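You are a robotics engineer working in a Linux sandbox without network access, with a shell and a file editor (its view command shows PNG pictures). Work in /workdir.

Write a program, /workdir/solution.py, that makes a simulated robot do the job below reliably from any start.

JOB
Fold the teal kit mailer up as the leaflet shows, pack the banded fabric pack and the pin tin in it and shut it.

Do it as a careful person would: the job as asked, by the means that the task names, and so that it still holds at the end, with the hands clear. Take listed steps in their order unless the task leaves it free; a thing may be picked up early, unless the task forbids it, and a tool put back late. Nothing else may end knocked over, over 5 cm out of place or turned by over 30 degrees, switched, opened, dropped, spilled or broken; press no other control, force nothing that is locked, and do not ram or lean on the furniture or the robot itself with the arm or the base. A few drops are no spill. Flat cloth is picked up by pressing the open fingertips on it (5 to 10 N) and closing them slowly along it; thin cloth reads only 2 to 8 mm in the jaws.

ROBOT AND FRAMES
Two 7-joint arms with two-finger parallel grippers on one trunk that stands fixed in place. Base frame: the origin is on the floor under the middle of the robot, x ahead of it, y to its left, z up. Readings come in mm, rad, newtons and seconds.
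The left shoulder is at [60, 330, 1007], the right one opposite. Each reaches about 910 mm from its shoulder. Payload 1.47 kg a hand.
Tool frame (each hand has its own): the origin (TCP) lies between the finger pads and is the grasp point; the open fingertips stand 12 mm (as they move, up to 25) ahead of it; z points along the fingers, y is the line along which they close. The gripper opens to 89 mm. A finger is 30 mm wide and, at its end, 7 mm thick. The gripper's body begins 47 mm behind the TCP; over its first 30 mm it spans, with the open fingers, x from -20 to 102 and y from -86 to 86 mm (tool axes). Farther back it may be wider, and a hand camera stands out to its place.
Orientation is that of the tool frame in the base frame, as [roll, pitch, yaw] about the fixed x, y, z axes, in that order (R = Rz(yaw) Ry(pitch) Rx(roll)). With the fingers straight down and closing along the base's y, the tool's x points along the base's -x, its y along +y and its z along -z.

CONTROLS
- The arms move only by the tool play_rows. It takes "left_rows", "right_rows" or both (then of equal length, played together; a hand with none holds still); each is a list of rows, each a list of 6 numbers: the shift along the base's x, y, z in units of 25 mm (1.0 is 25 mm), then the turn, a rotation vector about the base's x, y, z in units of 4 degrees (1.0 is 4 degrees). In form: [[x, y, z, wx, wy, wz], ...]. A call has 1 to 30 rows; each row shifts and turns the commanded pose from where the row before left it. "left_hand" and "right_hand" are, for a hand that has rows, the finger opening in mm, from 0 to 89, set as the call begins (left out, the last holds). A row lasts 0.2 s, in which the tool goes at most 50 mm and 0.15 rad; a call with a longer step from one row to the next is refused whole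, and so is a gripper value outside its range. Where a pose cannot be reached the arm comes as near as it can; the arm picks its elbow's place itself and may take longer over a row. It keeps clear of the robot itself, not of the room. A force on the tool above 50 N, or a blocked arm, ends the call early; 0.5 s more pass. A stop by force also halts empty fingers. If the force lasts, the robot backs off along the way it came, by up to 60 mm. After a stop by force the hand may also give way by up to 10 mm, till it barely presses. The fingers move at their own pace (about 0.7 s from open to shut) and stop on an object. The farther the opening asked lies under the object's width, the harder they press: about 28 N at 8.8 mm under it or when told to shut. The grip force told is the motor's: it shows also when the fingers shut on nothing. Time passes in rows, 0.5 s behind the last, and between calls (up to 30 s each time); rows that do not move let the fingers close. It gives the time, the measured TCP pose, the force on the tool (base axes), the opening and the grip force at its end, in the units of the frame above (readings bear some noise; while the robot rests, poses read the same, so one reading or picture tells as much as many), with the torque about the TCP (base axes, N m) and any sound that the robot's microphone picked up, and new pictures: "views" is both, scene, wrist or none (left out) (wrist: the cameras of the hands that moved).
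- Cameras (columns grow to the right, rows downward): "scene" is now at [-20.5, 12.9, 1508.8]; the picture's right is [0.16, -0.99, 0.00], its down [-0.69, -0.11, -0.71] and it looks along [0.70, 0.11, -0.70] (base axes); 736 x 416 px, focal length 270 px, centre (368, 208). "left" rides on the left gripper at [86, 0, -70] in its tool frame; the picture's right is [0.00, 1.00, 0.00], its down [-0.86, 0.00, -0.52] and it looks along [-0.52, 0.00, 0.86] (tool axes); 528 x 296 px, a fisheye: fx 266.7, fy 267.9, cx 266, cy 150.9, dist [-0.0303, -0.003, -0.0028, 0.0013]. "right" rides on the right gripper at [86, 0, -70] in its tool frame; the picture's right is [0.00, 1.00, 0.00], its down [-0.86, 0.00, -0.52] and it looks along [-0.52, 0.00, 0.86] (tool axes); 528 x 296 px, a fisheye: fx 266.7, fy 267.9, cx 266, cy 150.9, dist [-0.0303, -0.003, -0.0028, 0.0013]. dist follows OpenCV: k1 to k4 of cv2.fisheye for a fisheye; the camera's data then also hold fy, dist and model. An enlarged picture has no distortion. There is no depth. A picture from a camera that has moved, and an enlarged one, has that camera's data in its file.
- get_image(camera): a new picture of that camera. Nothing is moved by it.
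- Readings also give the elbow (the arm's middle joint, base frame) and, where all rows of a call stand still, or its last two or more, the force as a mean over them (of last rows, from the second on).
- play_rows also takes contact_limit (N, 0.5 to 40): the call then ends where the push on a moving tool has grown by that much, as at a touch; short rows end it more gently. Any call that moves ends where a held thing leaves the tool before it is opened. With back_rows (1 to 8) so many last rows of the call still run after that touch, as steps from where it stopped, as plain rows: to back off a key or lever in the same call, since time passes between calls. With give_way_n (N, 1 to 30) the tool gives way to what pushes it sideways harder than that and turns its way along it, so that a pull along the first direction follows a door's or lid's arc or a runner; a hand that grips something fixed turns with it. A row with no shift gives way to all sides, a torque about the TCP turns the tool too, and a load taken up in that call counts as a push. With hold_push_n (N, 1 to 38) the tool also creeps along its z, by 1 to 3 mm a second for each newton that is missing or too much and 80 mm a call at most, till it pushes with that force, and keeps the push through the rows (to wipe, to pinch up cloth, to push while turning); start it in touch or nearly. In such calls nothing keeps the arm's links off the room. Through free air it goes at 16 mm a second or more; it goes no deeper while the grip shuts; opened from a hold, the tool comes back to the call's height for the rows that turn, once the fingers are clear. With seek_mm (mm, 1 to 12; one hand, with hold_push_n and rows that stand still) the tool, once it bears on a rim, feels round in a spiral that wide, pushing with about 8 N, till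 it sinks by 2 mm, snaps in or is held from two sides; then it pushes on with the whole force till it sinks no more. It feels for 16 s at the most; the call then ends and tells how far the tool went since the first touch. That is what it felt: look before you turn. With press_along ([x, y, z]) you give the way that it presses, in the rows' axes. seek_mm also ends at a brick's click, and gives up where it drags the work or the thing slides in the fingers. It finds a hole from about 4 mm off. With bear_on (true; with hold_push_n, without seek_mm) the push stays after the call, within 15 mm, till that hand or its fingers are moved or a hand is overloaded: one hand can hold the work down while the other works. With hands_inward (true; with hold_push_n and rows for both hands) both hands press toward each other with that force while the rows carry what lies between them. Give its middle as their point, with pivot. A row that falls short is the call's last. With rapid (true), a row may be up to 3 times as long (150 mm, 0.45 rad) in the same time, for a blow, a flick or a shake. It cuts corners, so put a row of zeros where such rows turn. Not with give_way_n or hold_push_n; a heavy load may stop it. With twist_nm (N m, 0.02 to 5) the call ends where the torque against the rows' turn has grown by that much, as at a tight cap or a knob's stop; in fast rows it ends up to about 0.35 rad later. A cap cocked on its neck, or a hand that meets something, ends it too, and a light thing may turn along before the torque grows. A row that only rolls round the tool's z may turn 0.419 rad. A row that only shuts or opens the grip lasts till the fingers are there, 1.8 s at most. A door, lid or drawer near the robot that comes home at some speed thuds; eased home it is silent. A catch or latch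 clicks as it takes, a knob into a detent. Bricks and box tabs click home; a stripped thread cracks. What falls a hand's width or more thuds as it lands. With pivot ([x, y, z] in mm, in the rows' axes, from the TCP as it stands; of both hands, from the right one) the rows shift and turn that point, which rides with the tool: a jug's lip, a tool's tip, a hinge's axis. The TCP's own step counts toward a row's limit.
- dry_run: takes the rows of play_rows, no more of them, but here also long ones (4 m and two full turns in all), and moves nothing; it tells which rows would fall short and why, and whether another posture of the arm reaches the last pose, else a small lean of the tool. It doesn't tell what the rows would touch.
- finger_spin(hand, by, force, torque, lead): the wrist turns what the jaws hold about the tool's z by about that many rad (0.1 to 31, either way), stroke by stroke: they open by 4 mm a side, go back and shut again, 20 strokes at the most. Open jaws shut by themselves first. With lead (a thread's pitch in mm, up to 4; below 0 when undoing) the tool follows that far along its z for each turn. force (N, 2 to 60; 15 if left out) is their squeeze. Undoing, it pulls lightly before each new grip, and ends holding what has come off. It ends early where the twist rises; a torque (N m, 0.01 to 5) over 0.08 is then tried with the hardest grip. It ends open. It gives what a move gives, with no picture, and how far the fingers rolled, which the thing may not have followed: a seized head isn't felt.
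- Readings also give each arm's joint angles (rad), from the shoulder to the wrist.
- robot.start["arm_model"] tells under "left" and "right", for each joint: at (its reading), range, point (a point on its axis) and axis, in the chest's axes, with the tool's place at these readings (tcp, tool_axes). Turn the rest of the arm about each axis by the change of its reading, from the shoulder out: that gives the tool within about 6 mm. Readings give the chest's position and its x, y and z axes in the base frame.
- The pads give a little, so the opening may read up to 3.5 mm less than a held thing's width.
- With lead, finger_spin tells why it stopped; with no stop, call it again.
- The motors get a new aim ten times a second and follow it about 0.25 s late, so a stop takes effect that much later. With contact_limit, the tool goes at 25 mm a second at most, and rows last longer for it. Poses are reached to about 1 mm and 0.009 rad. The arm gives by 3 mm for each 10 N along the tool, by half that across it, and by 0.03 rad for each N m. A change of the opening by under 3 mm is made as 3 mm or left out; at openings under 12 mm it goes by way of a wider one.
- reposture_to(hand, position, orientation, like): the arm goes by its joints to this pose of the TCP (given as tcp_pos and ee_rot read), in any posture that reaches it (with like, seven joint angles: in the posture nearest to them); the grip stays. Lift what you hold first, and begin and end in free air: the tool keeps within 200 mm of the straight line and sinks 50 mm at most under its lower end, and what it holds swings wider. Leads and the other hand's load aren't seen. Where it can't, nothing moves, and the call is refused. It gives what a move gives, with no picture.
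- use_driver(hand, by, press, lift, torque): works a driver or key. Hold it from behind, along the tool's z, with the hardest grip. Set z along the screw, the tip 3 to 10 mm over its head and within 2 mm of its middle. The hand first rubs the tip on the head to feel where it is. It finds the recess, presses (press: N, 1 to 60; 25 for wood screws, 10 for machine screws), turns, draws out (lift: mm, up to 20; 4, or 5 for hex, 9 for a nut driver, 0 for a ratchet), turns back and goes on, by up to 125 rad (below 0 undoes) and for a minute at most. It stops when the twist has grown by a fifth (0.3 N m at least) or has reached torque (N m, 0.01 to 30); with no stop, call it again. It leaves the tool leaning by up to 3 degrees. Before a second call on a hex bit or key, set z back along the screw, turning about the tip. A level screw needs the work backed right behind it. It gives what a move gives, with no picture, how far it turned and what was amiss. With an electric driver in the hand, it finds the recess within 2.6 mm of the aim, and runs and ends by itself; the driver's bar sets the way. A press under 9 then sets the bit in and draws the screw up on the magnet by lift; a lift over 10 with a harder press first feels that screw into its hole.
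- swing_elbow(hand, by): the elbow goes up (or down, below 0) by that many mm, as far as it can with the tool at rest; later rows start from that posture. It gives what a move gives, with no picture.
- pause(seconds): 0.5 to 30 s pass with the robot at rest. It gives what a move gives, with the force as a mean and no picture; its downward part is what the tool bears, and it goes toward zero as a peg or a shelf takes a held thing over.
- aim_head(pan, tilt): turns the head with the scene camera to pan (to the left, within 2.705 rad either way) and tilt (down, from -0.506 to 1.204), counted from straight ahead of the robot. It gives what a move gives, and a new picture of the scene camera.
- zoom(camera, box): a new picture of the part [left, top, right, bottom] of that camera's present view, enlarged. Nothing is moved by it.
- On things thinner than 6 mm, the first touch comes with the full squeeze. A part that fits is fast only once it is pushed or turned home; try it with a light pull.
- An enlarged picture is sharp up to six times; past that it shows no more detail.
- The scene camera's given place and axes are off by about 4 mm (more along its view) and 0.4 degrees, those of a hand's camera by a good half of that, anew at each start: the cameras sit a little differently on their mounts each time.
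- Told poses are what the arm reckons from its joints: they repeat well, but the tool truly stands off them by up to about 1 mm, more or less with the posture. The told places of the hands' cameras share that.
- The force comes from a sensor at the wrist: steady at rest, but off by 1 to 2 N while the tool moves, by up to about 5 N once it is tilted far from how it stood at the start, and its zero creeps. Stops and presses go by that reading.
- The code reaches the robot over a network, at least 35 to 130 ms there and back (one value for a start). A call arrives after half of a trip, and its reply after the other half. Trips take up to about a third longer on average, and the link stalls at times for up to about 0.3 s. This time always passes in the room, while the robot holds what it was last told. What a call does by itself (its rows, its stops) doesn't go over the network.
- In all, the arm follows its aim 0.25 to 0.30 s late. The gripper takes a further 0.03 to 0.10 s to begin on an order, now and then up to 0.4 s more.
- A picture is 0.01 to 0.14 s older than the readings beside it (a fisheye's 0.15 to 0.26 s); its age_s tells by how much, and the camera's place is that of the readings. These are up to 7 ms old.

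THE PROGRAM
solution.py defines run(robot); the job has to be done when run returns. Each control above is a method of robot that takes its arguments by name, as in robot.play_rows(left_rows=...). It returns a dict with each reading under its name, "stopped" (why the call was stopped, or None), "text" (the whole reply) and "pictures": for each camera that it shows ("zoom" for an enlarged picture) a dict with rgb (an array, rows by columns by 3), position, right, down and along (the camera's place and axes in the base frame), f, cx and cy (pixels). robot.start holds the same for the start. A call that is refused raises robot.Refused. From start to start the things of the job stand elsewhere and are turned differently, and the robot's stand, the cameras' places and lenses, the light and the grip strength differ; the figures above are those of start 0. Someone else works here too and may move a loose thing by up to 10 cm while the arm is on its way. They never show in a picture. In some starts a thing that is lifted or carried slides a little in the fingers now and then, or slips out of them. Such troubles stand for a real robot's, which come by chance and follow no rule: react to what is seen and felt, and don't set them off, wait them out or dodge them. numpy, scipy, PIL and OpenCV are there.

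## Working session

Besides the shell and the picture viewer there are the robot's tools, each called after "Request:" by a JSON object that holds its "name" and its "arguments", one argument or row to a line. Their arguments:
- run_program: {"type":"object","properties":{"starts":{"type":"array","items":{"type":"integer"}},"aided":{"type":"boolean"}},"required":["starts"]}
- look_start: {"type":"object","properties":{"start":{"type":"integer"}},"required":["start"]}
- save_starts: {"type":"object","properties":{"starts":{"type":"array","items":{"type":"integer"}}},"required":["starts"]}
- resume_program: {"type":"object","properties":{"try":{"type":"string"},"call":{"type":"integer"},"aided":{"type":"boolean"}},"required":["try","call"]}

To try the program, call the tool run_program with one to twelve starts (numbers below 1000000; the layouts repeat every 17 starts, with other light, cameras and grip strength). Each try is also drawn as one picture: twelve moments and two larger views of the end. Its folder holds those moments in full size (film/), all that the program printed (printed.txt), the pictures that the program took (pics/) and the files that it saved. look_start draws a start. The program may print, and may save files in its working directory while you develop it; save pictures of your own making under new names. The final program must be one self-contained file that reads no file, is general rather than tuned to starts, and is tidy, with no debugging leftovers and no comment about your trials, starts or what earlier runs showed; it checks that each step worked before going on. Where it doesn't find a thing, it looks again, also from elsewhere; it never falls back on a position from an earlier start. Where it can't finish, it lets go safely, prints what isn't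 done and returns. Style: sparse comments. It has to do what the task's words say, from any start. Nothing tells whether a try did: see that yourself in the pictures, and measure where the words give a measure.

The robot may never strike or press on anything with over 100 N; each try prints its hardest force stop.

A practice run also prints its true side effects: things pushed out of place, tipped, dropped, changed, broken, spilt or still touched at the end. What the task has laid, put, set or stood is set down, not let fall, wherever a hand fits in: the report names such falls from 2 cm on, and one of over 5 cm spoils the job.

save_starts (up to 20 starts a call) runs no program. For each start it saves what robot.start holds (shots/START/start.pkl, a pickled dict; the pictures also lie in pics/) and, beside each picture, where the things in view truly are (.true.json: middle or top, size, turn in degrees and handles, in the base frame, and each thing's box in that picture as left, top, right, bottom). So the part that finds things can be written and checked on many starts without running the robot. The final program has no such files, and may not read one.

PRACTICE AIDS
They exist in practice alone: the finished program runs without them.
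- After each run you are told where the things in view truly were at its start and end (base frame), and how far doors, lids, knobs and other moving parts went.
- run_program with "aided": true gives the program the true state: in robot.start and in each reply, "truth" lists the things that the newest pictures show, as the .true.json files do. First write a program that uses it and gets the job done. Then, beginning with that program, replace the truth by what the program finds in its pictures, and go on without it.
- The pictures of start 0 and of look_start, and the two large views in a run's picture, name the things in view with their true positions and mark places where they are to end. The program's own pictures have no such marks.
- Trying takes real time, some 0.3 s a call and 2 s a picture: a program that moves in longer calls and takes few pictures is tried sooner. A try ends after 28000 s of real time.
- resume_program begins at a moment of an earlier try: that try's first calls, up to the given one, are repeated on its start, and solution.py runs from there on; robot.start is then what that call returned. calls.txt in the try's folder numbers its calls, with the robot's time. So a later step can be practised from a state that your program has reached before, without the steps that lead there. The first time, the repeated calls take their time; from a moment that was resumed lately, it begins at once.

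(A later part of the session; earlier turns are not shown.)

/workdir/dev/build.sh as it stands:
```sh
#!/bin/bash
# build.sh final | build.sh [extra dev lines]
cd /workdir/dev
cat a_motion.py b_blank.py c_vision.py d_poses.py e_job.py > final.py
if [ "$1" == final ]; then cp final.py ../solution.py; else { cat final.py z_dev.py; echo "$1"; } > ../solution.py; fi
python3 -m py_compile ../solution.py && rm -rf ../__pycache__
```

```bash
cd /workdir; grep -n -i -E "stop|Trouble|roll over|50 N" runs/063_start1023/log.txt | cut -c1-300; echo ---; grep -n -i -E "stop|Trouble|50 N" runs/063_start1025/log.txt | cut -c1-300; cat runs/063_start1023/printed.txt | tail; cat runs/063_start1025/printed.txt | tail
```

```text
175:#125 t301 raise_back.leave r p[ 478. -209.  801.] F[-0.  1. -0.] w70.4   !! stopped in row 2 (right hand): the held thing left the tool; the commanded pose is now the measured one
201:#145 t373 crease_back.leave r p[ 479. -216.  807.] F[-0.  1. -0.] w70.4   !! stopped in row 2 (right hand): the held thing left the tool; the commanded pose is now the measured one
394:#304 t685 _run_code.roll_side r p[477. -68. 797.] F[-0.  0.  2.] w47.6   !! stopped in row 4 (right hand): the held thing left the tool; the commanded pose is now the measured one
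395:#305 t686 _run_code.roll_side r p[478. -72. 791.] F[-0. -0. -2.] w40.5   !! stopped in row 4 (right hand): the held thing left the tool; the commanded pose is now the measured one
396:#306 t688 _run_code.roll_side r p[478. -75. 781.] F[ 1. -0.  3.] w30.9   !! stopped in row 4 (right hand): the held thing left the tool; the commanded pose is now the measured one
398:Trouble: the right wall does not roll over
---
101:#65 t137 _run_code.slide_blank l p[524.  88. 769.] F[1. 1. 2.] w0.0 r p[ 510. -107.  770.] F[ 0. -1.  2.] w0.0   !! stops so far: 1, the hardest at 50 N | stopped in row 6 (left hand): the force on the tool passed its limit at 50 N (the readings are from after the stop); the commanded pose is no
102:#66 t138 slide_blank.ease l p[524.  88. 808.] F[ 0. -0.  0.] w0.0 r p[ 508. -107.  809.] F[-0. -0.  0.] w0.0   !! stops so far: 1, the hardest at 50 N
103:#67 t141 slide_blank.stand_off l p[ 340.  471. 1000.] F[ 0.  0. -1.] w0.0 r p[ 340. -470. 1000.] F[ 0. -1.  0.] w0.0   !! stops so far: 1, the hardest at 50 N
107:#69 t146 _run_code.slide_blank l p[514.  90. 775.] F[-0.  0. -0.] w0.0 r p[ 530. -105.  776.] F[ 1. -0.  0.] w0.0   !! stops so far: 1, the hardest at 50 N
108:#70 t148 _run_code.slide_blank l p[515.  91. 768.] F[-4.  2.  9.] w0.0 r p[ 530. -106.  770.] F[-2. -2.  9.] w0.0   !! stops so far: 1, the hardest at 50 N
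109:#71 t154 _run_code.slide_blank l p[530.  84. 768.] F[-2.  2.  8.] w0.0 r p[414. -81. 770.] F[ 4. -1.  7.] w0.0   !! stops so far: 1, the hardest at 50 N
110:#72 t155 slide_blank.ease l p[528.  83. 803.] F[ 0.  0. -1.] w0.0 r p[409. -81. 805.] F[ 0. -1. -0.] w0.0   !! stops so far: 1, the hardest at 50 N
111:#73 t159 slide_blank.stand_off l p[ 340.  470. 1000.] F[-0.  0. -0.] w0.0 r p[ 341. -470. 1001.] F[-0. -0.  0.] w0.0   !! stops so far: 1, the hardest at 50 N
115:#75 t164 _run_code.slide_blank l p[506.  86. 777.] F[ 0.  0. -0.] w0.0 r p[ 521. -107.  775.] F[ 0. -0.  0.] w0.0   !! stops so far: 1, the hardest at 50 N
116:#76 t166 _run_code.slide_blank l p[506.  86. 768.] F[-4.  2.  9.] w0.0 r p[ 522. -107.  770.] F[-1. -2.  8.] w0.0   !! stops so far: 1, the hardest at 50 N
117:#77 t171 _run_code.slide_blank l p[531.  82. 768.] F[-3.  2.  8.] w0.0 r p[415. -79. 770.] F[ 4. -1.  6.] w0.0   !! stops so far: 1, the hardest at 50 N
118:#78 t172 slide_blank.ease l p[530.  82. 804.] F[-0. -0. -0.] w0.0 r p[412. -79. 805.] F[ 0. -1.  0.] w0.0   !! stops so far: 1, the hardest at 50 N
119:#79 t176 slide_blank.stand_off l p[ 339.  471. 1000.] F[-0.  0.  0.] w0.0 r p[ 339. -470.  999.] F[ 0. -0.  1.] w0.0   !! stops so far: 1, the hardest at 50 N
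123:#81 t181 _run_code.slide_blank l p[501.  88. 776.] F[-0.  0.  0.] w0.0 r p[ 516. -107.  774.] F[-0. -0.  0.] w0.0   !! stops so far: 1, the hardest at 50 N
124:#82 t183 _run_code.slide_blank l p[501.  88. 768.] F[-3.  2.  7.] w0.0 r p[ 516. -107.  770.] F[-2. -2.  8.] w0.0   !! stops so far: 1, the hardest at 50 N
125:#83 t188 _run_code.slide_blank l p[530.  83. 768.] F[-2.  1.  8.] w0.0 r p[413. -80. 770.] F[ 3. -2.  6.] w0.0   !! stops so far: 1, the hardest at 50 N
126:#84 t190 slide_blank.ease l p[528.  84. 803.] F[-0.  0. -0.] w0.0 r p[410. -79. 806.] F[ 0. -0.  0.] w0.0   !! stops so far: 1, the hardest at 50 N
127:#85 t193 slide_blank.stand_off l p[ 340.  469. 1000.] F[ 0. -0. -0.] w0.0 r p[ 340. -470. 1000.] F[ 0. -0.  0.] w0.0   !! stops so far: 1, the hardest at 50 N
131:#87 t198 _run_code.slide_blank l p[502.  88. 776.] F[ 0. -0. -0.] w0.0 r p[ 501. -108.  775.] F[-0. -1.  0.] w0.0   !! stops so far: 1, the hardest at 50 N
132:#88 t200 _run_code.slide_blank l p[502.  88. 768.] F[-2.  1.  6.] w0.0 r p[ 502. -107.  770.] F[-1. -2.  9.] w0.0   !! stops so far: 1, the hardest at 50 N
133:#89 t203 _run_code.slide_blank l p[507.  94. 768.] F[-1. -1.  7.] w0.4 r p[440. -92. 770.] F[ 3. -1.  7.] w0.0   !! stops so far: 1, the hardest at 50 N
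134:#90 t206 slide_blank.ease l p[506.  94. 803.] F[0. 0. 0.] w0.0 r p[437. -92. 806.] F[-0. -0.  0.] w0.0   !! stops so far: 1, the hardest at 50 N
135:#91 t209 slide_blank.stand_off l p[ 340.  470. 1000.] F[-0.  0. -0.] w0.0 r p[ 340. -469. 1000.] F[ 0. -1.  0.] w0.0   !! stops so far: 1, the hardest at 50 N
139:#93 t213 _run_code.slide_blank l p[487. 100. 775.] F[0. 0. 0.] w0.0 r p[477. -95. 774.] F[ 0. -0.  0.] w0.0   !! stops so far: 1, the hardest at 50 N
140:#94 t215 _run_code.slide_blank l p[488. 101. 768.] F[-4.  3.  9.] w0.0 r p[478. -95. 770.] F[-2. -3.  9.] w0.0   !! stops so far: 1, the hardest at 50 N
141:#95 t217 _run_code.slide_blank l p[489.  99. 768.] F[-2.  2.  8.] w0.0 r p[464. -97. 770.] F[ 4. -1.  7.] w0.0   !! stops so far: 1, the hardest at 50 N
142:#96 t218 slide_blank.ease l p[488.  99. 805.] F[-0.  0. -0.] w0.0 r p[460. -97. 806.] F[ 0. -0.  0.] w0.0   !! stops so far: 1, the hardest at 50 N
143:#97 t221 slide_blank.stand_off l p[ 340.  470. 1000.] F[0. 0. 0.] w0.0 r p[ 340. -470.  999.] F[ 0. -0.  0.] w0.0   !! stops so far: 1, the hardest at 50 N
149:#99 t225 fold_front.park l p[400. 360. 980.] F[-0.  0. -0.] w0.0   !! stops so far: 1, the hardest at 50 N | dq [ 0.9 -0.2 -0.4  0.2 -0.3 -0.3  0.7] from [ 340.  470. 1000.]
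150:#100 t228 fold_front.park r p[ 400. -360.  981.] F[ 0. -0.  0.] w0.0   !! stops so far: 1, the hardest at 50 N | dq [ 2.1 -1.9 -2.  -0.1  0.8 -0.2 -0.4] from [ 340. -470.  999.]
154:#102 t233 fold_front.hold_down l p[466.  53. 772.] F[0. 0. 0.] w0.0   !! stops so far: 1, the hardest at 50 N
155:#103 t235 hold_down.press l p[468.  54. 764.] F[-8.  6. 25.] w1.5   !! stops so far: 1, the hardest at 50 N
156:#104 t238 _run_code.fold_front r p[289. -54. 714.] F[-0. -1.  0.] w0.0   !! stops so far: 1, the hardest at 50 N
157:#105 t243 _run_code.fold_front r p[390. -52. 798.] F[-2.  0.  4.] w0.0   !! stops so far: 1, the hardest at 50 N
158:#106 t247 fold_front.press r p[402. -54. 786.] F[-4. -1.  6.] w0.0   !! stops so far: 1, the hardest at 50 N
159:#107 t277 fold_front.wait    !! stops so far: 1, the hardest at 50 N
160:#108 t278 fold_front.ease r p[388. -53. 799.] F[-1. -1.  2.] w0.0   !! stops so far: 1, the hardest at 50 N
161:#109 t280 _run_code.fold_front r p[332. -54. 792.] F[ 0. -0.  1.] w0.0   !! stops so far: 1, the hardest at 50 N
162:#110 t282 fold_front.ease l p[465.  54. 791.] F[-0.  0. -0.] w0.0 r p[301. -74. 832.] F[ 0. -0.  0.] w0.0   !! stops so far: 1, the hardest at 50 N
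163:#111 t283 fold_front.leave l p[466.  80. 845.] F[ 0. -0. -0.] w0.0   !! stops so far: 1, the hardest at 50 N
164:#112 t284 fold_front.leave l p[466. 140. 910.] F[0. 0. 0.] w0.0   !! stops so far: 1, the hardest at 50 N
165:#113 t286 fold_front.leave l p[401. 360. 980.] F[ 0. -0. -0.] w0.0   !! stops so far: 1, the hardest at 50 N
166:#114 t287 leave.park l p[400. 360. 980.] F[ 0. -0.  0.] w0.0   !! stops so far: 1, the hardest at 50 N
167:#115 t289 fold_front.leave r p[ 276. -104.  878.] F[ 0. -0.  1.] w0.0   !! stops so far: 1, the hardest at 50 N
168:#116 t290 fold_front.leave r p[ 276. -164.  910.] F[-0. -0.  0.] w0.0   !! stops so far: 1, the hardest at 50 N
169:#117 t292 fold_front.leave r p[ 400. -360.  979.] F[ 0. -0.  0.] w0.0   !! stops so far: 1, the hardest at 50 N
170:#118 t296 leave.park r p[ 400. -360.  980.] F[ 0. -0.  0.] w0.0   !! stops so far: 1, the hardest at 50 N | dq [-2.2  0.4  1.5  0.4 -2.2  2.6  2. ] from [ 400. -360.  979.]
176:#120 t301 raise_back.park l p[400. 360. 980.] F[0. 0. 0.] w0.0   !! stops so far: 1, the hardest at 50 N
177:#121 t303 hold_front.park r p[ 400. -360.  980.] F[ 0. -0.  0.] w0.0   !! stops so far: 1, the hardest at 50 N | dq [-1.1 -0.6  0.8 -0.1  0.7  0.4  0.9] from [ 400. -360.  980.]
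181:#123 t307 raise_back.hold_front r p[378. -71. 837.] F[ 0. -0.  0.] w40.1   !! stops so far: 1, the hardest at 50 N
182:#124 t309 raise_back.hold_front r p[386. -51. 786.] F[-0. -0.  1.] w40.1   !! stops so far: 1, the hardest at 50 N
183:#125 t310 pinch.grip r p[386. -51. 786.] F[ 0. -0.  1.] w2.9   !! stops so far: 1, the hardest at 50 N
184:#126 t312 raise_back.hold_front r p[415. -45. 786.] F[-0. -0.  0.] w2.9   !! stops so far: 1, the hardest at 50 N
185:#127 t314 _run_code.raise_back r p[415. -71. 844.] F[0. 0. 1.] w2.9   !! stops so far: 1, the hardest at 50 N
186:#128 t318 _run_code.raise_back l p[656. 156. 853.] F[0. 0. 1.] w54.3   !! stops so far: 1, the hardest at 50 N
187:#129 t319 _run_code.raise_back l p[666. 100. 830.] F[-0.  0.  0.] w54.3   !! stops so far: 1, the hardest at 50 N
188:#130 t321 pinch.grip l p[666. 100. 831.] F[-1. -1.  0.] w2.9   !! stops so far: 1, the hardest at 50 N
189:#131 t322 _run_code.raise_back l p[666. 100. 831.] F[-0. -0. -0.] w14.1   !! stops so far: 1, the hardest at 50 N
190:#132 t326 _run_code.raise_back l p[652. 112. 826.] F[-0. -0. -0.] w14.1 r p[415. -45. 787.] F[ 0. -0.  0.] w2.9   !! stops so far: 1, the hardest at 50 N
191:#133 t328 _run_code.raise_back l p[652. 112. 826.] F[-0. -0. -0.] w22.0 r p[415. -45. 787.] F[ 0. -0.  0.] w40.1   !! stops so far: 1, the hardest at 50 N
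192:#134 t329 _run_code.raise_back r p[480. -28. 844.] F[ 0. -0.  0.] w40.1   !! stops so far: 1, the hardest at 50 N
193:#135 t330 _run_code.raise_back r p[475. -28. 805.] F[ 0. -0.  0.] w0.0   !! stops so far: 1, the hardest at 50 N
194:#136 t332 _run_code.raise_back r p[481. -28. 778.] F[-0. -1.  8.] w0.0   !! stops so far: 1, the hardest at 50 N
195:#137 t334 raise_back.press r p[481. -28. 770.] F[-2. -1. 15.] w0.0   !! stops so far: 1, the hardest at 50 N
196:#138 t339 _run_code.raise_back l p[633. 112. 832.] F[ 0. -0. -1.] w22.0   !! stops so far: 1, the hardest at 50 N
197:#139 t341 raise_back.ease r p[479. -27. 851.] F[0. 0. 0.] w0.0   !! stops so far: 1, the hardest at 50 N
198:#140 t343 hold_side.hold_down r p[ 476. -186.  769.] F[ 0. -0.  1.] w72.0   !! stops so far: 1, the hardest at 50 N
199:#141 t345 hold_down.press r p[ 479. -186.  765.] F[-4.  0. 24.] w74.5   !! stops so far: 1, the hardest at 50 N
200:#142 t351 _run_code.raise_back l p[422. 112. 817.] F[ 1. -1.  2.] w14.4   !! stops so far: 1, the hardest at 50 N
201:#143 t354 _run_code.raise_back l p[565. 113. 871.] F[-0. -0. -0.] w14.1   !! stops so far: 1, the hardest at 50 N
202:#144 t356 leave.grip l p[565. 113. 871.] F[-0.  0. -0.] w40.1   !! stops so far: 1, the hardest at 50 N
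203:#145 t357 raise_back.leave l p[572. 187. 898.] F[ 0. -0. -0.] w40.1   !! stops so far: 1, the hardest at 50 N
204:#146 t358 raise_back.leave l p[571. 247. 910.] F[-0. -0. -1.] w40.1   !! stops so far: 1, the hardest at 50 N
205:#147 t360 raise_back.leave l p[399. 361. 980.] F[-0.  0.  0.] w40.1   !! stops so far: 1, the hardest at 50 N
206:#148 t363 leave.park l p[399. 361. 980.] F[ 0.  0. -0.] w40.1   !! stops so far: 1, the hardest at 50 N
207:#149 t364 raise_back.leave r p[ 477. -212.  806.] F[ 0. -0.  1.] w70.9   !! stops so far: 1, the hardest at 50 N | stopped in row 2 (right hand): the held thing left the tool; the commanded pose is now the measured one
208:#150 t365 raise_back.leave r p[ 479. -273.  910.] F[ 0. -0.  0.] w70.9   !! stops so far: 1, the hardest at 50 N
209:#151 t367 raise_back.leave r p[ 399. -360.  980.] F[0. 0. 0.] w70.9   !! stops so far: 1, the hardest at 50 N
210:#152 t369 leave.park r p[ 400. -360.  980.] F[ 0. -0.  0.] w70.9   !! stops so far: 1, the hardest at 50 N | dq [ 1.2  0.7 -0.8  0.1 -0.8 -0.5 -0.9] from [ 399. -360.  980.]
216:#154 t371 crease_back.park l p[400. 360. 980.] F[-0.  0. -0.] w40.1   !! stops so far: 1, the hardest at 50 N
217:#155 t373 crease_back.park r p[ 400. -360.  980.] F[0. 0. 1.] w70.9   !! stops so far: 1, the hardest at 50 N | dq [-1.1 -0.6  0.7 -0.1  0.7  0.4  0.9] from [ 400. -360.  980.]
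221:#157 t377 hold_side.hold_down r p[ 480. -188.  769.] F[0. 0. 1.] w70.9   !! stops so far: 1, the hardest at 50 N
222:#158 t379 hold_down.press r p[ 481. -189.  764.] F[-5.  1. 24.] w74.5   !! stops so far: 1, the hardest at 50 N
223:#159 t384 crease_back.get_behind l p[575.  87. 783.] F[ 0.  0. -0.] w0.0   !! stops so far: 1, the hardest at 50 N
224:#160 t386 _run_code.crease_back l p[517.  77. 796.] F[2. 0. 2.] w0.0   !! stops so far: 1, the hardest at 50 N
225:#161 t390 crease_back.press l p[523.  76. 778.] F[ 3.  1. 25.] w0.0   !! stops so far: 1, the hardest at 50 N
226:#162 t420 crease_back.wait    !! stops so far: 1, the hardest at 50 N
227:#163 t422 crease_back.ease l p[525.  77. 786.] F[1. 1. 0.] w0.0   !! stops so far: 1, the hardest at 50 N
228:#164 t427 _run_code.crease_back l p[574. 206. 873.] F[-0.  0. -1.] w0.0   !! stops so far: 1, the hardest at 50 N
229:#165 t428 crease_back.leave l p[574. 206. 873.] F[-0.  0. -1.] w0.0   !! stops so far: 1, the hardest at 50 N
230:#166 t429 crease_back.leave l p[574. 265. 911.] F[ 0. -0. -1.] w0.0   !! stops so far: 1, the hardest at 50 N
231:#167 t431 crease_back.leave l p[399. 360. 980.] F[ 0.  0. -0.] w0.0   !! stops so far: 1, the hardest at 50 N
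232:#168 t432 leave.park l p[400. 360. 980.] F[-0.  0.  0.] w0.0   !! stops so far: 1, the hardest at 50 N
233:#169 t433 crease_back.leave r p[ 481. -216.  808.] F[0. 0. 0.] w70.9   !! stops so far: 1, the hardest at 50 N | stopped in row 2 (right hand): the held thing left the tool; the commanded pose is now the measured one
234:#170 t435 crease_back.leave r p[ 482. -276.  910.] F[0. 0. 1.] w70.9   !! stops so far: 1, the hardest at 50 N
235:#171 t436 crease_back.leave r p[ 400. -360.  981.] F[ 0. -0.  0.] w70.9   !! stops so far: 1, the hardest at 50 N
236:#172 t438 leave.park r p[ 400. -360.  980.] F[ 0. -0.  1.] w70.9   !! stops so far: 1, the hardest at 50 N | dq [ 1.1  0.6 -0.8  0.1 -0.7 -0.4 -0.9] from [ 400. -360.  981.]
242:#174 t443 fold_ears.park r p[ 400. -360.  980.] F[ 0. -0.  0.] w70.9   !! stops so far: 1, the hardest at 50 N | dq [ 1.8 -0.8 -1.2 -0.1 -1.1  0.6 -2.9] from [ 400. -360.  980.]
243:#175 t446 hold_front.park l p[400. 360. 980.] F[0. 0. 0.] w0.0   !! stops so far: 1, the hardest at 50 N
247:#177 t450 fold_ears.hold_front l p[399.  61. 836.] F[-0.  0.  0.] w40.1   !! stops so far: 1, the hardest at 50 N
248:#178 t451 fold_ears.hold_front l p[408.  40. 786.] F[0. 0. 0.] w40.1   !! stops so far: 1, the hardest at 50 N
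249:#179 t453 pinch.grip l p[408.  40. 786.] F[-0.  0. -0.] w2.9   !! stops so far: 1, the hardest at 50 N
250:#180 t454 fold_ears.hold_front l p[417.  45. 787.] F[-0.  0.  0.] w2.9   !! stops so far: 1, the hardest at 50 N
251:#181 t456 _run_code.fold_ears r p[ 580. -163.  802.] F[1. 0. 1.] w0.0   !! stops so far: 1, the hardest at 50 N
< truncated lines 112-253 >
...8.] F[ -7. -11.  32.] w9.1   !! heard: click, click | stops so far: 1, the hardest at 50 N
431:#333 t744 roll_side.grip r p[478. -85. 778.] F[0. 0. 0.] w24.3   !! stops so far: 1, the hardest at 50 N
432:#334 t746 roll_side.ease r p[477. -85. 838.] F[0. 0. 0.] w24.3   !! stops so far: 1, the hardest at 50 N
433:#335 t747 _run_code.roll_side r p[478. -83. 850.] F[0. 0. 0.] w24.3   !! stops so far: 1, the hardest at 50 N
434:#336 t749 roll_side.grip r p[477. -84. 850.] F[0. 0. 0.] w0.0   !! stops so far: 1, the hardest at 50 N
435:#337 t750 _run_code.roll_side r p[477. -84. 834.] F[0. 0. 1.] w0.0   !! stops so far: 1, the hardest at 50 N
436:#338 t752 roll_side.press r p[478. -83. 830.] F[-5. -8. 31.] w0.0   !! stops so far: 1, the hardest at 50 N
437:#339 t754 roll_side.ease r p[477. -84. 833.] F[ 0. -0.  0.] w0.0   !! stops so far: 1, the hardest at 50 N
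438:#340 t755 roll_side.leave r p[477. -84. 894.] F[0. 0. 0.] w0.0   !! stops so far: 1, the hardest at 50 N
439:#341 t756 roll_side.leave r p[ 477. -144.  911.] F[ 0. -0.  0.] w0.0   !! stops so far: 1, the hardest at 50 N
440:#342 t758 roll_side.leave r p[ 400. -360.  981.] F[ 0. -0.  1.] w0.0   !! stops so far: 1, the hardest at 50 N
441:#343 t760 leave.park r p[ 400. -360.  980.] F[0. 0. 1.] w0.0   !! stops so far: 1, the hardest at 50 N
442:#344 t762 leave.grip l p[419.  45. 787.] F[-0. -0.  0.] w40.1   !! stops so far: 1, the hardest at 50 N
443:#345 t763 roll_side.leave l p[416.  68. 843.] F[-0.  0.  0.] w40.1   !! stops so far: 1, the hardest at 50 N
444:#346 t764 roll_side.leave l p[417. 128. 910.] F[-0. -0.  0.] w40.1   !! stops so far: 1, the hardest at 50 N
445:#347 t766 roll_side.leave l p[400. 360. 981.] F[-0.  0.  0.] w40.1   !! stops so far: 1, the hardest at 50 N
446:#348 t767 leave.park l p[400. 360. 980.] F[-0.  0.  0.] w40.1   !! stops so far: 1, the hardest at 50 N
449:#349 t772 pick.park l p[400. 360. 980.] F[-0.  0.  0.] w40.1   !! stops so far: 1, the hardest at 50 N
450:#350 t773 find_item.stand_off l p[ 339.  470. 1000.] F[-0.  0.  0.] w40.1   !! stops so far: 1, the hardest at 50 N
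463:#353 t777 pack.pick l p[476. 468. 879.] F[-0.  0.  0.] w80.0   !! stops so far: 1, the hardest at 50 N
466:#355 t779 pack.pick l p[476. 468. 792.] F[-0.  0.  0.] w80.0   !! stops so far: 1, the hardest at 50 N
467:#356 t780 pack.pick l p[476. 467. 768.] F[-0.  0.  0.] w80.0   !! stops so far: 1, the hardest at 50 N
468:#357 t782 pick.grip l p[476. 467. 768.] F[-0.  0.  0.] w52.1   !! stops so far: 1, the hardest at 50 N
472:#359 t784 _run_code.pack l p[476. 467. 793.] F[-0.  0.  0.] w52.1   !! stops so far: 1, the hardest at 50 N
473:#360 t788 _run_code.pack l p[463.  27. 853.] F[-0. -0.  0.] w52.1   !! stops so far: 1, the hardest at 50 N
474:#361 t790 _run_code.pack l p[482.  28. 845.] F[-0.  0.  0.] w52.1   !! stops so far: 1, the hardest at 50 N
475:#362 t793 _run_code.pack l p[482.  27. 789.] F[-0. -0.  0.] w52.1   !! stops so far: 1, the hardest at 50 N
476:#363 t796 _run_code.pack l p[482.  27. 775.] F[-0.  0.  1.] w52.1   !! stops so far: 1, the hardest at 50 N
477:#364 t797 pack.grip l p[482.  27. 775.] F[-0. -0.  1.] w59.3   !! stops so far: 1, the hardest at 50 N
478:#365 t798 _run_code.pack l p[474.  17. 835.] F[-0. -0.  0.] w59.3   !! stops so far: 1, the hardest at 50 N
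479:#366 t800 _run_code.pack l p[448.  18. 894.] F[-0.  0.  0.] w59.3   !! stops so far: 1, the hardest at 50 N
480:#367 t800 pack.leave l p[444.  12. 924.] F[-0.  0.  0.] w59.3   !! stops so far: 1, the hardest at 50 N
481:#368 t801 pack.leave l p[443.  71. 924.] F[-1.  0.  1.] w59.3   !! stops so far: 1, the hardest at 50 N
482:#369 t804 pack.leave l p[400. 359. 980.] F[-0. -0.  0.] w59.3   !! stops so far: 1, the hardest at 50 N
483:#370 t807 leave.park l p[400. 360. 980.] F[-0.  0.  1.] w59.3   !! stops so far: 1, the hardest at 50 N
490:#372 t810 pick.park r p[ 400. -360.  980.] F[ 0. -0.  1.] w0.0   !! stops so far: 1, the hardest at 50 N
491:#373 t811 find_item.stand_off r p[ 339. -470. 1000.] F[0. 0. 0.] w0.0   !! stops so far: 1, the hardest at 50 N
504:#376 t814 pack.pick r p[ 475. -466.  879.] F[0. 0. 1.] w69.9   !! stops so far: 1, the hardest at 50 N
507:#378 t815 pack.pick r p[ 475. -466.  793.] F[0. 0. 1.] w69.9   !! stops so far: 1, the hardest at 50 N
508:#379 t817 pack.pick r p[ 475. -466.  769.] F[ 0. -0.  1.] w69.9   !! stops so far: 1, the hardest at 50 N
509:#380 t818 pick.grip r p[ 475. -466.  770.] F[ 0. -0.  1.] w42.0   !! stops so far: 1, the hardest at 50 N
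513:#382 t820 _run_code.pack r p[ 474. -466.  795.] F[ 0. -0. -0.] w42.0   !! stops so far: 1, the hardest at 50 N
514:#383 t824 _run_code.pack r p[468. -30. 854.] F[-0. -0.  1.] w42.0   !! stops so far: 1, the hardest at 50 N
515:#384 t826 _run_code.pack r p[480. -31. 846.] F[ 0. -0.  0.] w42.0   !! stops so far: 1, the hardest at 50 N
516:#385 t829 _run_code.pack r p[479. -31. 789.] F[0. 0. 1.] w42.0   !! stops so far: 1, the hardest at 50 N
517:#386 t831 _run_code.pack r p[480. -31. 779.] F[0. 0. 1.] w42.0   !! stops so far: 1, the hardest at 50 N
518:#387 t833 pack.grip r p[480. -31. 779.] F[ 0. -0.  1.] w49.2   !! stops so far: 1, the hardest at 50 N
519:#388 t834 _run_code.pack r p[472. -21. 839.] F[0. 0. 1.] w49.2   !! stops so far: 1, the hardest at 50 N
520:#389 t835 _run_code.pack r p[448. -21. 898.] F[0. 0. 0.] w49.2   !! stops so far: 1, the hardest at 50 N
521:#390 t836 pack.leave r p[443. -15. 928.] F[ 0. -0.  1.] w49.2   !! stops so far: 1, the hardest at 50 N
522:#391 t837 pack.leave r p[443. -75. 928.] F[-0.  0.  1.] w49.2   !! stops so far: 1, the hardest at 50 N
523:#392 t840 pack.leave r p[ 400. -359.  980.] F[ 0. -0.  0.] w49.2   !! stops so far: 1, the hardest at 50 N
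524:#393 t843 leave.park r p[ 400. -360.  980.] F[1. 0. 0.] w49.2   !! stops so far: 1, the hardest at 50 N
531:#395 t847 fold_wing.park l p[400. 360. 980.] F[-0. -0.  0.] w59.3   !! stops so far: 1, the hardest at 50 N
535:#397 t852 hold_tuck.park r p[ 401. -360.  980.] F[ 0. -0.  0.] w49.2   !! stops so far: 1, the hardest at 50 N | dq [-3.1  0.5  1.9  0.1  1.9 -0.5  1.4] from [ 400. -360.  980.]
536:#398 t855 fold_wing.hold_tuck r p[ 542.  -30. 1010.] F[ 0. -0.  0.] w55.3   !! stops so far: 1, the hardest at 50 N
537:#399 t857 fold_wing.hold_tuck r p[542. -13. 947.] F[0. 0. 0.] w55.3   !! stops so far: 1, the hardest at 50 N
538:#400 t858 pinch.grip r p[542. -13. 947.] F[ 0. -0.  1.] w2.9   !! stops so far: 1, the hardest at 50 N
539:#401 t859 fold_wing.hold_tuck r p[542. -13. 947.] F[1. 0. 3.] w2.9   !! stops so far: 1, the hardest at 50 N
540:#402 t862 _run_code.fold_wing l p[592. 168. 898.] F[-0. -0. -0.] w0.0   !! stops so far: 1, the hardest at 50 N
541:#403 t864 _run_code.fold_wing l p[578. 124. 877.] F[-1.  0. -0.] w0.0   !! stops so far: 1, the hardest at 50 N
542:#404 t869 _run_code.fold_wing l p[514.  65. 878.] F[-2.  0.  1.] w0.0   !! stops so far: 1, the hardest at 50 N
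543:#405 t878 fold_wing.wait    !! stops so far: 1, the hardest at 50 N
544:#406 t880 _run_code.fold_wing l p[518. 117. 879.] F[-0. -0.  0.] w0.0   !! stops so far: 1, the hardest at 50 N
545:#407 t882 fold_wing.leave l p[519. 207. 920.] F[-0. -0.  0.] w0.0   !! stops so far: 1, the hardest at 50 N
546:#408 t883 fold_wing.leave l p[519. 267. 920.] F[-1. -0.  0.] w0.0   !! stops so far: 1, the hardest at 50 N
547:#409 t885 fold_wing.leave l p[400. 358. 980.] F[-0. -0.  0.] w0.0   !! stops so far: 1, the hardest at 50 N
548:#410 t886 leave.park l p[400. 360. 980.] F[-0. -0.  0.] w0.0   !! stops so far: 1, the hardest at 50 N
549:#411 t888 leave.grip r p[542. -12. 946.] F[ 0. -0.  0.] w54.7   !! stops so far: 1, the hardest at 50 N
550:#412 t889 fold_wing.leave r p[ 542.  -28. 1003.] F[0. 0. 0.] w54.7   !! stops so far: 1, the hardest at 50 N
551:#413 t890 fold_wing.leave r p[ 542.  -89. 1004.] F[0. 0. 1.] w54.7   !! stops so far: 1, the hardest at 50 N
552:#414 t892 fold_wing.leave r p[ 399. -361.  980.] F[0. 0. 1.] w54.7   !! stops so far: 1, the hardest at 50 N
553:#415 t893 leave.park r p[ 399. -360.  980.] F[ 1. -0.  0.] w54.7   !! stops so far: 1, the hardest at 50 N
559:#417 t896 fold_wing.park r p[ 399. -360.  980.] F[ 1. -0.  1.] w54.7   !! stops so far: 1, the hardest at 50 N | dq [ 1.1  0.6 -0.8  0.1 -0.7 -0.4 -0.9] from [ 399. -360.  980.]
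563:#419 t900 hold_tuck.park l p[400. 360. 980.] F[-0. -0.  0.] w0.0   !! stops so far: 1, the hardest at 50 N
564:#420 t903 fold_wing.hold_tuck l p[ 544.   28. 1010.] F[-0. -0.  0.] w55.3   !! stops so far: 1, the hardest at 50 N
565:#421 t905 fold_wing.hold_tuck l p[542.  11. 947.] F[-0.  0.  1.] w55.3   !! stops so far: 1, the hardest at 50 N
566:#422 t906 pinch.grip l p[542.  11. 947.] F[-0.  0.  0.] w2.9   !! stops so far: 1, the hardest at 50 N
567:#423 t907 fold_wing.hold_tuck l p[542.  11. 947.] F[-0.  0.  2.] w2.9   !! stops so far: 1, the hardest at 50 N
568:#424 t910 _run_code.fold_wing r p[ 577. -174.  899.] F[1. 0. 1.] w0.0   !! stops so far: 1, the hardest at 50 N
569:#425 t911 _run_code.fold_wing r p[ 568. -128.  878.] F[1. 1. 1.] w0.0   !! stops so far: 1, the hardest at 50 N
570:#426 t917 _run_code.fold_wing r p[508. -64. 879.] F[-2. -0.  1.] w0.0   !! stops so far: 1, the hardest at 50 N
571:#427 t925 fold_wing.wait    !! stops so far: 1, the hardest at 50 N
572:#428 t928 _run_code.fold_wing r p[ 508. -116.  879.] F[1. 0. 1.] w0.0   !! stops so far: 1, the hardest at 50 N
573:#429 t929 fold_wing.leave r p[ 501. -208.  921.] F[0. 0. 1.] w0.0   !! stops so far: 1, the hardest at 50 N
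574:#430 t930 fold_wing.leave r p[ 501. -268.  921.] F[0. 1. 1.] w0.0   !! stops so far: 1, the hardest at 50 N
575:#431 t932 fold_wing.leave r p[ 400. -360.  980.] F[0. 0. 0.] w0.0   !! stops so far: 1, the hardest at 50 N
576:#432 t933 leave.park r p[ 400. -360.  980.] F[0. 0. 1.] w0.0   !! stops so far: 1, the hardest at 50 N
577:#433 t935 leave.grip l p[542.  11. 946.] F[-0. -0.  0.] w55.3   !! stops so far: 1, the hardest at 50 N
578:#434 t936 fold_wing.leave l p[ 544.   27. 1003.] F[-0.  0. -0.] w55.3   !! stops so far: 1, the hardest at 50 N
579:#435 t937 fold_wing.leave l p[ 544.   86. 1004.] F[-0.  0.  0.] w55.3   !! stops so far: 1, the hardest at 50 N
580:#436 t940 fold_wing.leave l p[400. 359. 980.] F[ 0. -0.  0.] w55.3   !! stops so far: 1, the hardest at 50 N
581:#437 t940 leave.park l p[400. 360. 980.] F[-0.  0.  0.] w55.3   !! stops so far: 1, the hardest at 50 N
590:#440 t943 hold_tuck.park l p[400. 360. 980.] F[-0. -0.  0.] w55.3   !! stops so far: 1, the hardest at 50 N
591:#441 t946 fold_tuck.hold_tuck l p[ 544.   29. 1010.] F[-0. -0.  0.] w55.3   !! stops so far: 1, the hardest at 50 N
592:#442 t948 fold_tuck.hold_tuck l p[542.  12. 946.] F[-0. -0.  0.] w55.3   !! stops so far: 1, the hardest at 50 N
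593:#443 t950 pinch.grip l p[542.  12. 947.] F[ 0. -1.  0.] w2.9   !! stops so far: 1, the hardest at 50 N
594:#444 t951 fold_tuck.hold_tuck l p[542.  12. 947.] F[-0. -0.  2.] w2.9   !! stops so far: 1, the hardest at 50 N
595:#445 t952 hold_rim.park r p[ 400. -360.  980.] F[0. 0. 0.] w0.0   !! stops so far: 1, the hardest at 50 N
596:#446 t954 hold_rim.hold_down r p[471. -96. 833.] F[0. 0. 1.] w0.0   !! stops so far: 1, the hardest at 50 N
597:#447 t956 hold_down.press r p[470. -96. 825.] F[-9. -2. 25.] w0.0   !! stops so far: 1, the hardest at 50 N
598:#448 t963 _run_code.fold_tuck l p[509.  14. 905.] F[-2.  0.  4.] w2.9   !! stops so far: 1, the hardest at 50 N
599:#449 t965 _run_code.fold_tuck l p[515.  14. 934.] F[-1.  4.  8.] w2.9   !! stops so far: 1, the hardest at 50 N
600:#450 t967 fold_tuck.grip l p[515.  14. 935.] F[-1. -1.  1.] w26.0   !! stops so far: 1, the hardest at 50 N
601:#451 t971 _run_code.fold_tuck l p[ 541.   12. 1077.] F[ 0. -0.  0.] w26.0   !! stops so far: 1, the hardest at 50 N
602:#452 t973 fold_tuck.leave l p[ 542.   12. 1078.] F[ 0. -0.  0.] w26.0   !! stops so far: 1, the hardest at 50 N
603:#453 t974 fold_tuck.leave l p[ 542.   73. 1077.] F[-0.  0.  0.] w26.0   !! stops so far: 1, the hardest at 50 N
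604:#454 t976 fold_tuck.leave l p[400. 361. 980.] F[-0. -0.  0.] w26.0   !! stops so far: 1, the hardest at 50 N
605:#455 t980 leave.park l p[400. 360. 980.] F[-0. -0.  0.] w26.0   !! stops so far: 1, the hardest at 50 N | dq [-2.  -1.   2.1  0.  -0.5 -0.1  0.5] from [400. 361. 980.]
606:#456 t981 fold_tuck.leave r p[ 468. -138.  857.] F[1. 0. 0.] w0.0   !! stops so far: 1, the hardest at 50 N
607:#457 t982 fold_tuck.leave r p[ 468. -197.  899.] F[0. 0. 1.] w0.0   !! stops so far: 1, the hardest at 50 N
608:#458 t984 fold_tuck.leave r p[ 400. -361.  968.] F[0. 0. 0.] w0.0   !! stops so far: 1, the hardest at 50 N
609:#459 t985 leave.park r p[ 400. -360.  980.] F[1. 0. 0.] w0.0   !! stops so far: 1, the hardest at 50 N
615:#461 t987 shut_lid.park l p[401. 360. 980.] F[-0. -0.  0.] w26.0   !! stops so far: 1, the hardest at 50 N
619:#463 t988 hold_rim.park r p[ 400. -360.  980.] F[0. 0. 0.] w0.0   !! stops so far: 1, the hardest at 50 N
620:#464 t991 hold_rim.hold_down r p[475. -96. 832.] F[1. 0. 1.] w0.0   !! stops so far: 1, the hardest at 50 N
621:#465 t994 hold_down.press r p[475. -95. 825.] F[-8. -2. 25.] w0.0   !! stops so far: 1, the hardest at 50 N
622:#466 t996 shut_lid.steer_lid l p[517.   2. 982.] F[-0.  0.  0.] w84.7   !! stops so far: 1, the hardest at 50 N
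623:#467 t998 shut_lid.steer_lid l p[517.   2. 912.] F[-0.  0.  0.] w84.7   !! stops so far: 1, the hardest at 50 N
624:#468 t1000 shut_lid.steer_lid l p[460.   3. 895.] F[ 1. -0.  2.] w85.1   !! stops so far: 1, the hardest at 50 N
625:#469 t1002 steer_lid.grip l p[460.   4. 894.] F[2. 1. 1.] w54.3   !! stops so far: 1, the hardest at 50 N
626:#470 t1007 shut_lid.steer_lid l p[462.   3. 840.] F[-2.  0.  4.] w53.6   !! stops so far: 1, the hardest at 50 N
627:#471 t1009 shut_lid.steer_lid l p[437.   4. 861.] F[1. 1. 2.] w52.4   !! stops so far: 1, the hardest at 50 N
628:#472 t1012 shut_lid.steer_lid l p[430.   4. 829.] F[1. 0. 2.] w55.3   !! stops so far: 1, the hardest at 50 N
629:#473 t1013 shut_lid.leave l p[436.   5. 888.] F[0. 0. 0.] w55.3   !! stops so far: 1, the hardest at 50 N
630:#474 t1014 shut_lid.leave l p[436.  64. 910.] F[ 0. -0.  0.] w55.3   !! stops so far: 1, the hardest at 50 N
631:#475 t1017 shut_lid.leave l p[400. 359. 979.] F[-0. -0.  0.] w55.3   !! stops so far: 1, the hardest at 50 N
632:#476 t1019 leave.park l p[400. 360. 980.] F[-0.  0.  0.] w55.3   !! stops so far: 1, the hardest at 50 N
633:#477 t1020 shut_lid.leave r p[ 473. -137.  858.] F[1. 0. 1.] w0.0   !! stops so far: 1, the hardest at 50 N
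634:#478 t1021 shut_lid.leave r p[ 473. -196.  899.] F[1. 0. 1.] w0.0   !! stops so far: 1, the hardest at 50 N
635:#479 t1023 shut_lid.leave r p[ 399. -361.  969.] F[0. 0. 0.] w0.0   !! stops so far: 1, the hardest at 50 N
636:#480 t1024 leave.park r p[ 400. -359.  980.] F[0. 0. 0.] w0.0   !! stops so far: 1, the hardest at 50 N
Trouble: the right wall does not roll over
The mailer is folded, packed and shut.
The mailer is folded, packed and shut.
```

```bash
cd /workdir/dev && ./build.sh final && cd .. && wc solution.py && grep -n -E "truth|open\(|pickle|log\b|z_dev|import " solution.py; cp solution.py dev/old/final_064.py
```

```text
  956  5477 44399 solution.py
5:from collections import namedtuple
6:from contextlib import suppress
8:import cv2
9:import numpy as np
10:from scipy.optimize import least_squares
11:from scipy.spatial.transform import Rotation
368:        shade = np.log(self.sample(self.planes[0], np.stack(np.broadcast_arrays(xs[:, None], ys, TOP), -1)) + 5)
```

Request:
{"name": "run_program", "arguments": {
  "starts": [2000,2001,2002,2003,2004,2005,2006,2007,2008,2009,2010,2011],
  "aided": false
}}

```text
start 2000: the program ran to its end; ended at 929 s after 445 calls; force stops 0; side effects: none; picture: runs/064_start2000/film.png
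truly, at the start (base frame, mm): teal kit mailer middle [554.0, -34.0, 741.0], turned -62.0 degrees; banded fabric pack middle [580.0, 302.0, 749.0], turned 102.0 degrees; teal kit mailer inside top [557.0, -32.0, 743.0], turned -62.0 degrees; pin tin middle [607.0, -306.0, 749.0], turned -82.0 degrees; teal kit mailer left inner wall middle [466.0, 133.0, 741.0], turned to 0.0 degrees (shut 90.0, open 0.0); teal kit mailer left wall top middle [482.0, 103.0, 741.0], turned to 0.0 degrees (shut 90.0, open 0.0); teal kit mailer left outer wall middle [498.0, 72.0, 741.0], turned to -0.0 degrees (shut 90.0, open 0.0); teal kit mailer left front ear middle [426.0, 23.0, 741.0], turned to -0.0 degrees (shut 90.0, open 0.0); teal kit mailer left back ear middle [579.0, 103.0, 741.0], turned to 0.0 degrees (shut 90.0, open 0.0); teal kit mailer front wall middle [476.0, -75.0, 741.0], turned to 0.0 degrees (shut 90.0, open 0.0); teal kit mailer left lid wing middle [662.0, 136.0, 741.0], turned to 0.0 degrees (shut 90.0, open 0.0); teal kit mailer back wall middle [632.0, 7.0, 741.0], turned to -0.0 degrees (shut 90.0, open 0.0); teal kit mailer lid middle [708.0, 47.0, 741.0], turned to -0.0 degrees (shut 90.0, open 0.0); teal kit mailer right front ear middle [528.0, -172.0, 741.0], turned to -0.0 degrees (shut 90.0, open 0.0); teal kit mailer right outer wall middle [609.0, -140.0, 741.0], turned to -0.0 degrees (shut 90.0, open 0.0); teal kit mailer right back ear middle [682.0, -91.0, 741.0], turned to 0.0 degrees (shut 90.0, open 0.0)
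truly, at the end (base frame, mm): teal kit mailer middle [487.0, -4.0, 741.0], turned -89.0 degrees; banded fabric pack middle [490.0, 27.0, 752.0], turned 1.0 degrees; teal kit mailer inside top [491.0, -4.0, 743.0], turned -89.0 degrees; pin tin middle [487.0, -40.0, 752.0], turned 1.0 degrees; teal kit mailer right wall top middle [488.0, -89.0, 804.0], turned to 93.1 degrees (shut 90.0, open 0.0); teal kit mailer left wall top middle [486.0, 81.0, 804.0], turned to 92.0 degrees (shut 90.0, open 0.0); teal kit mailer right front ear middle [456.0, -89.0, 772.0], turned to 89.5 degrees (shut 90.0, open 0.0); teal kit mailer right outer wall middle [488.0, -92.0, 773.0], turned to 89.6 degrees (shut 90.0, open 0.0); teal kit mailer left front ear middle [454.0, 81.0, 772.0], turned to 89.5 degrees (shut 90.0, open 0.0); teal kit mailer left outer wall middle [486.0, 85.0, 773.0], turned to 89.6 degrees (shut 90.0, open 0.0); teal kit mailer right inner wall middle [488.0, -85.0, 773.0], turned to 86.3 degrees (shut 90.0, open 0.0); teal kit mailer right lid wing middle [488.0, -78.0, 781.0], turned to 96.7 degrees (shut 90.0, open 0.0); teal kit mailer left inner wall middle [486.0, 78.0, 773.0], turned to 87.3 degrees (shut 90.0, open 0.0); teal kit mailer left lid wing middle [487.0, 69.0, 781.0], turned to 100.7 degrees (shut 90.0, open 0.0); teal kit mailer right back ear middle [519.0, -89.0, 771.0], turned to 89.5 degrees (shut 90.0, open 0.0); teal kit mailer left back ear middle [517.0, 82.0, 771.0], turned to 89.5 degrees (shut 90.0, open 0.0)
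truly, parts that move: teal kit mailer left inner wall turns from 90 (shut) to 0 (open) degrees: 0 at the start, 0 to 107.5 on the way, 87.3 at the end; teal kit mailer left wall top turns from 90 (shut) to 0 (open) degrees: 0 at the start, 0 to 98.9 on the way, 92 at the end; teal kit mailer left outer wall turns from 90 (shut) to 0 (open) degrees: -0 at the start, -0.1 to 90.4 on the way, 89.6 at the end; teal kit mailer left front ear turns from 90 (shut) to 0 (open) degrees: -0 at the start, -6.3 to 158.9 on the way, 89.5 at the end; teal kit mailer left back ear turns from 90 (shut) to 0 (open) degrees: 0 at the start, -39.6 to 159.2 on the way, 89.5 at the end; teal kit mailer front wall turns from 90 (shut) to 0 (open) degrees: 0 at the start, 0 to 137.9 on the way, 89.2 at the end; teal kit mailer left lid wing turns from 90 (shut) to 0 (open) degrees: 0 at the start, -0.1 to 169.2 on the way, 100.7 at the end; teal kit mailer back wall turns from 90 (shut) to 0 (open) degrees: -0 at the start, -0.1 to 150.6 on the way, 91.1 at the end
The mailer is folded, packed and shut.

start 2001: the program ran to its end; ended at 957 s after 445 calls; force stops 0; side effects: none; picture: runs/064_start2001/film.png
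truly, at the start (base frame, mm): teal kit mailer middle [556.0, -22.0, 741.0], turned -105.0 degrees; banded fabric pack middle [550.0, 281.0, 749.0], turned 45.0 degrees; teal kit mailer inside top [560.0, -23.0, 743.0], turned -105.0 degrees; pin tin middle [628.0, -281.0, 749.0], turned -117.0 degrees; teal kit mailer left front ear middle [501.0, 107.0, 741.0], turned to -0.0 degrees (shut 90.0, open 0.0); teal kit mailer left wall top middle [597.0, 128.0, 741.0], turned to 0.0 degrees (shut 90.0, open 0.0); teal kit mailer left inner wall middle [606.0, 161.0, 741.0], turned to 0.0 degrees (shut 90.0, open 0.0); teal kit mailer left outer wall middle [587.0, 94.0, 741.0], turned to -0.0 degrees (shut 90.0, open 0.0); teal kit mailer front wall middle [472.0, 1.0, 741.0], turned to 0.0 degrees (shut 90.0, open 0.0); teal kit mailer left back ear middle [668.0, 62.0, 741.0], turned to 0.0 degrees (shut 90.0, open 0.0); teal kit mailer right front ear middle [444.0, -106.0, 741.0], turned to -0.0 degrees (shut 90.0, open 0.0); teal kit mailer back wall middle [641.0, -45.0, 741.0], turned to -0.0 degrees (shut 90.0, open 0.0)
truly, at the end (base frame, mm): teal kit mailer middle [487.0, 0.0, 741.0], turned -90.0 degrees; banded fabric pack middle [491.0, 30.0, 752.0], turned 1.0 degrees; teal kit mailer inside top [491.0, 0.0, 743.0], turned -90.0 degrees; pin tin middle [490.0, -36.0, 752.0], turned 0.0 degrees; teal kit mailer left wall top middle [488.0, 85.0, 804.0], turned to 92.1 degrees (shut 90.0, open 0.0); teal kit mailer right wall top middle [487.0, -85.0, 804.0], turned to 92.9 degrees (shut 90.0, open 0.0); teal kit mailer left front ear middle [456.0, 85.0, 772.0], turned to 89.5 degrees (shut 90.0, open 0.0); teal kit mailer right front ear middle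 [455.0, -85.0, 772.0], turned to 89.5 degrees (shut 90.0, open 0.0); teal kit mailer left outer wall middle [488.0, 89.0, 773.0], turned to 89.6 degrees (shut 90.0, open 0.0); teal kit mailer right outer wall middle [487.0, -89.0, 773.0], turned to 89.6 degrees (shut 90.0, open 0.0); teal kit mailer left inner wall middle [488.0, 81.0, 773.0], turned to 87.3 degrees (shut 90.0, open 0.0); teal kit mailer right inner wall middle [487.0, -81.0, 773.0], turned to 86.4 degrees (shut 90.0, open 0.0); teal kit mailer right lid wing middle [488.0, -74.0, 780.0], turned to 98.3 degrees (shut 90.0, open 0.0); teal kit mailer left lid wing middle [488.0, 73.0, 780.0], turned to 99.7 degrees (shut 90.0, open 0.0); teal kit mailer right back ear middle [518.0, -85.0, 771.0], turned to 89.5 degrees (shut 90.0, open 0.0); teal kit mailer left back ear middle [519.0, 85.0, 771.0], turned to 89.5 degrees (shut 90.0, open 0.0)
truly, parts that move: teal kit mailer left front ear turns from 90 (shut) to 0 (open) degrees: -0 at the start, -3.9 to 160.5 on the way, 89.5 at the end; teal kit mailer left wall top turns from 90 (shut) to 0 (open) degrees: 0 at the start, 0 to 98.2 on the way, 92.1 at the end; teal kit mailer left inner wall turns from 90 (shut) to 0 (open) degrees: 0 at the start, 0 to 107.9 on the way, 87.3 at the end; teal kit mailer left outer wall turns from 90 (shut) to 0 (open) degrees: -0 at the start, -0.1 to 90.4 on the way, 89.6 at the end; teal kit mailer front wall turns from 90 (shut) to 0 (open) degrees: 0 at the start, 0 to 136.6 on the way, 89.3 at the end; teal kit mailer left back ear turns from 90 (shut) to 0 (open) degrees: 0 at the start, -40.7 to 157.7 on the way, 89.5 at the end; teal kit mailer right front ear turns from 90 (shut) to 0 (open) degrees: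 -0 at the start, -3.9 to 160.3 on the way, 89.5 at the end; teal kit mailer back wall turns from 90 (shut) to 0 (open) degrees: -0 at the start, -0.1 to 150.9 on the way, 91 at the end
The mailer is folded, packed and shut.

start 2002: the program ran to its end; ended at 1029 s after 469 calls; force stops 0; side effects: none; picture: runs/064_start2002/film.png
truly, at the start (base frame, mm): teal kit mailer middle [611.0, 1.0, 741.0], turned -20.0 degrees; banded fabric pack middle [554.0, 414.0, 749.0], turned 41.0 degrees; teal kit mailer inside top [613.0, 4.0, 743.0], turned -20.0 degrees; pin tin middle [644.0, -218.0, 749.0], turned -93.0 degrees; teal kit mailer left inner wall middle [434.0, 66.0, 741.0], turned to 0.0 degrees (shut 90.0, open 0.0); teal kit mailer left back ear middle [538.0, 120.0, 741.0], turned to 0.0 degrees (shut 90.0, open 0.0); teal kit mailer left wall top middle [466.0, 54.0, 741.0], turned to 0.0 degrees (shut 90.0, open 0.0); teal kit mailer left front ear middle [478.0, -43.0, 741.0], turned to -0.0 degrees (shut 90.0, open 0.0); teal kit mailer left outer wall middle [499.0, 42.0, 741.0], turned to -0.0 degrees (shut 90.0, open 0.0); teal kit mailer left lid wing middle [578.0, 199.0, 741.0], turned to 0.0 degrees (shut 90.0, open 0.0); teal kit mailer front wall middle [581.0, -82.0, 741.0], turned to 0.0 degrees (shut 90.0, open 0.0); teal kit mailer back wall middle [642.0, 83.0, 741.0], turned to -0.0 degrees (shut 90.0, open 0.0); teal kit mailer lid middle [672.0, 164.0, 741.0], turned to -0.0 degrees (shut 90.0, open 0.0); teal kit mailer right front ear middle [685.0, -119.0, 741.0], turned to -0.0 degrees (shut 90.0, open 0.0); teal kit mailer tuck flap middle [700.0, 242.0, 741.0], turned to -0.0 degrees (shut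 90.0, open 0.0); teal kit mailer right outer wall middle [724.0, -41.0, 741.0], turned to -0.0 degrees (shut 90.0, open 0.0)
truly, at the end (base frame, mm): teal kit mailer middle [492.0, 3.0, 741.0], turned -91.0 degrees; banded fabric pack middle [495.0, 33.0, 752.0], turned 1.0 degrees; teal kit mailer inside top [496.0, 3.0, 743.0], turned -91.0 degrees; pin tin middle [491.0, -33.0, 752.0], turned -1.0 degrees; teal kit mailer left wall top middle [494.0, 88.0, 804.0], turned to 91.8 degrees (shut 90.0, open 0.0); teal kit mailer right wall top middle [489.0, -82.0, 804.0], turned to 92.8 degrees (shut 90.0, open 0.0); teal kit mailer left front ear middle [462.0, 89.0, 772.0], turned to 89.5 degrees (shut 90.0, open 0.0); teal kit mailer left outer wall middle [494.0, 91.0, 773.0], turned to 89.6 degrees (shut 90.0, open 0.0); teal kit mailer right front ear middle [458.0, -81.0, 772.0], turned to 89.5 degrees (shut 90.0, open 0.0); teal kit mailer right outer wall middle [489.0, -86.0, 773.0], turned to 89.6 degrees (shut 90.0, open 0.0); teal kit mailer left inner wall middle [494.0, 84.0, 773.0], turned to 87.6 degrees (shut 90.0, open 0.0); teal kit mailer left lid wing middle [494.0, 77.0, 780.0], turned to 97.9 degrees (shut 90.0, open 0.0); teal kit mailer right inner wall middle [489.0, -79.0, 773.0], turned to 86.5 degrees (shut 90.0, open 0.0); teal kit mailer right lid wing middle [490.0, -71.0, 780.0], turned to 97.5 degrees (shut 90.0, open 0.0); teal kit mailer left back ear middle [525.0, 87.0, 771.0], turned to 89.5 degrees (shut 90.0, open 0.0); teal kit mailer right back ear middle [520.0, -83.0, 771.0], turned to 89.5 degrees (shut 90.0, open 0.0)
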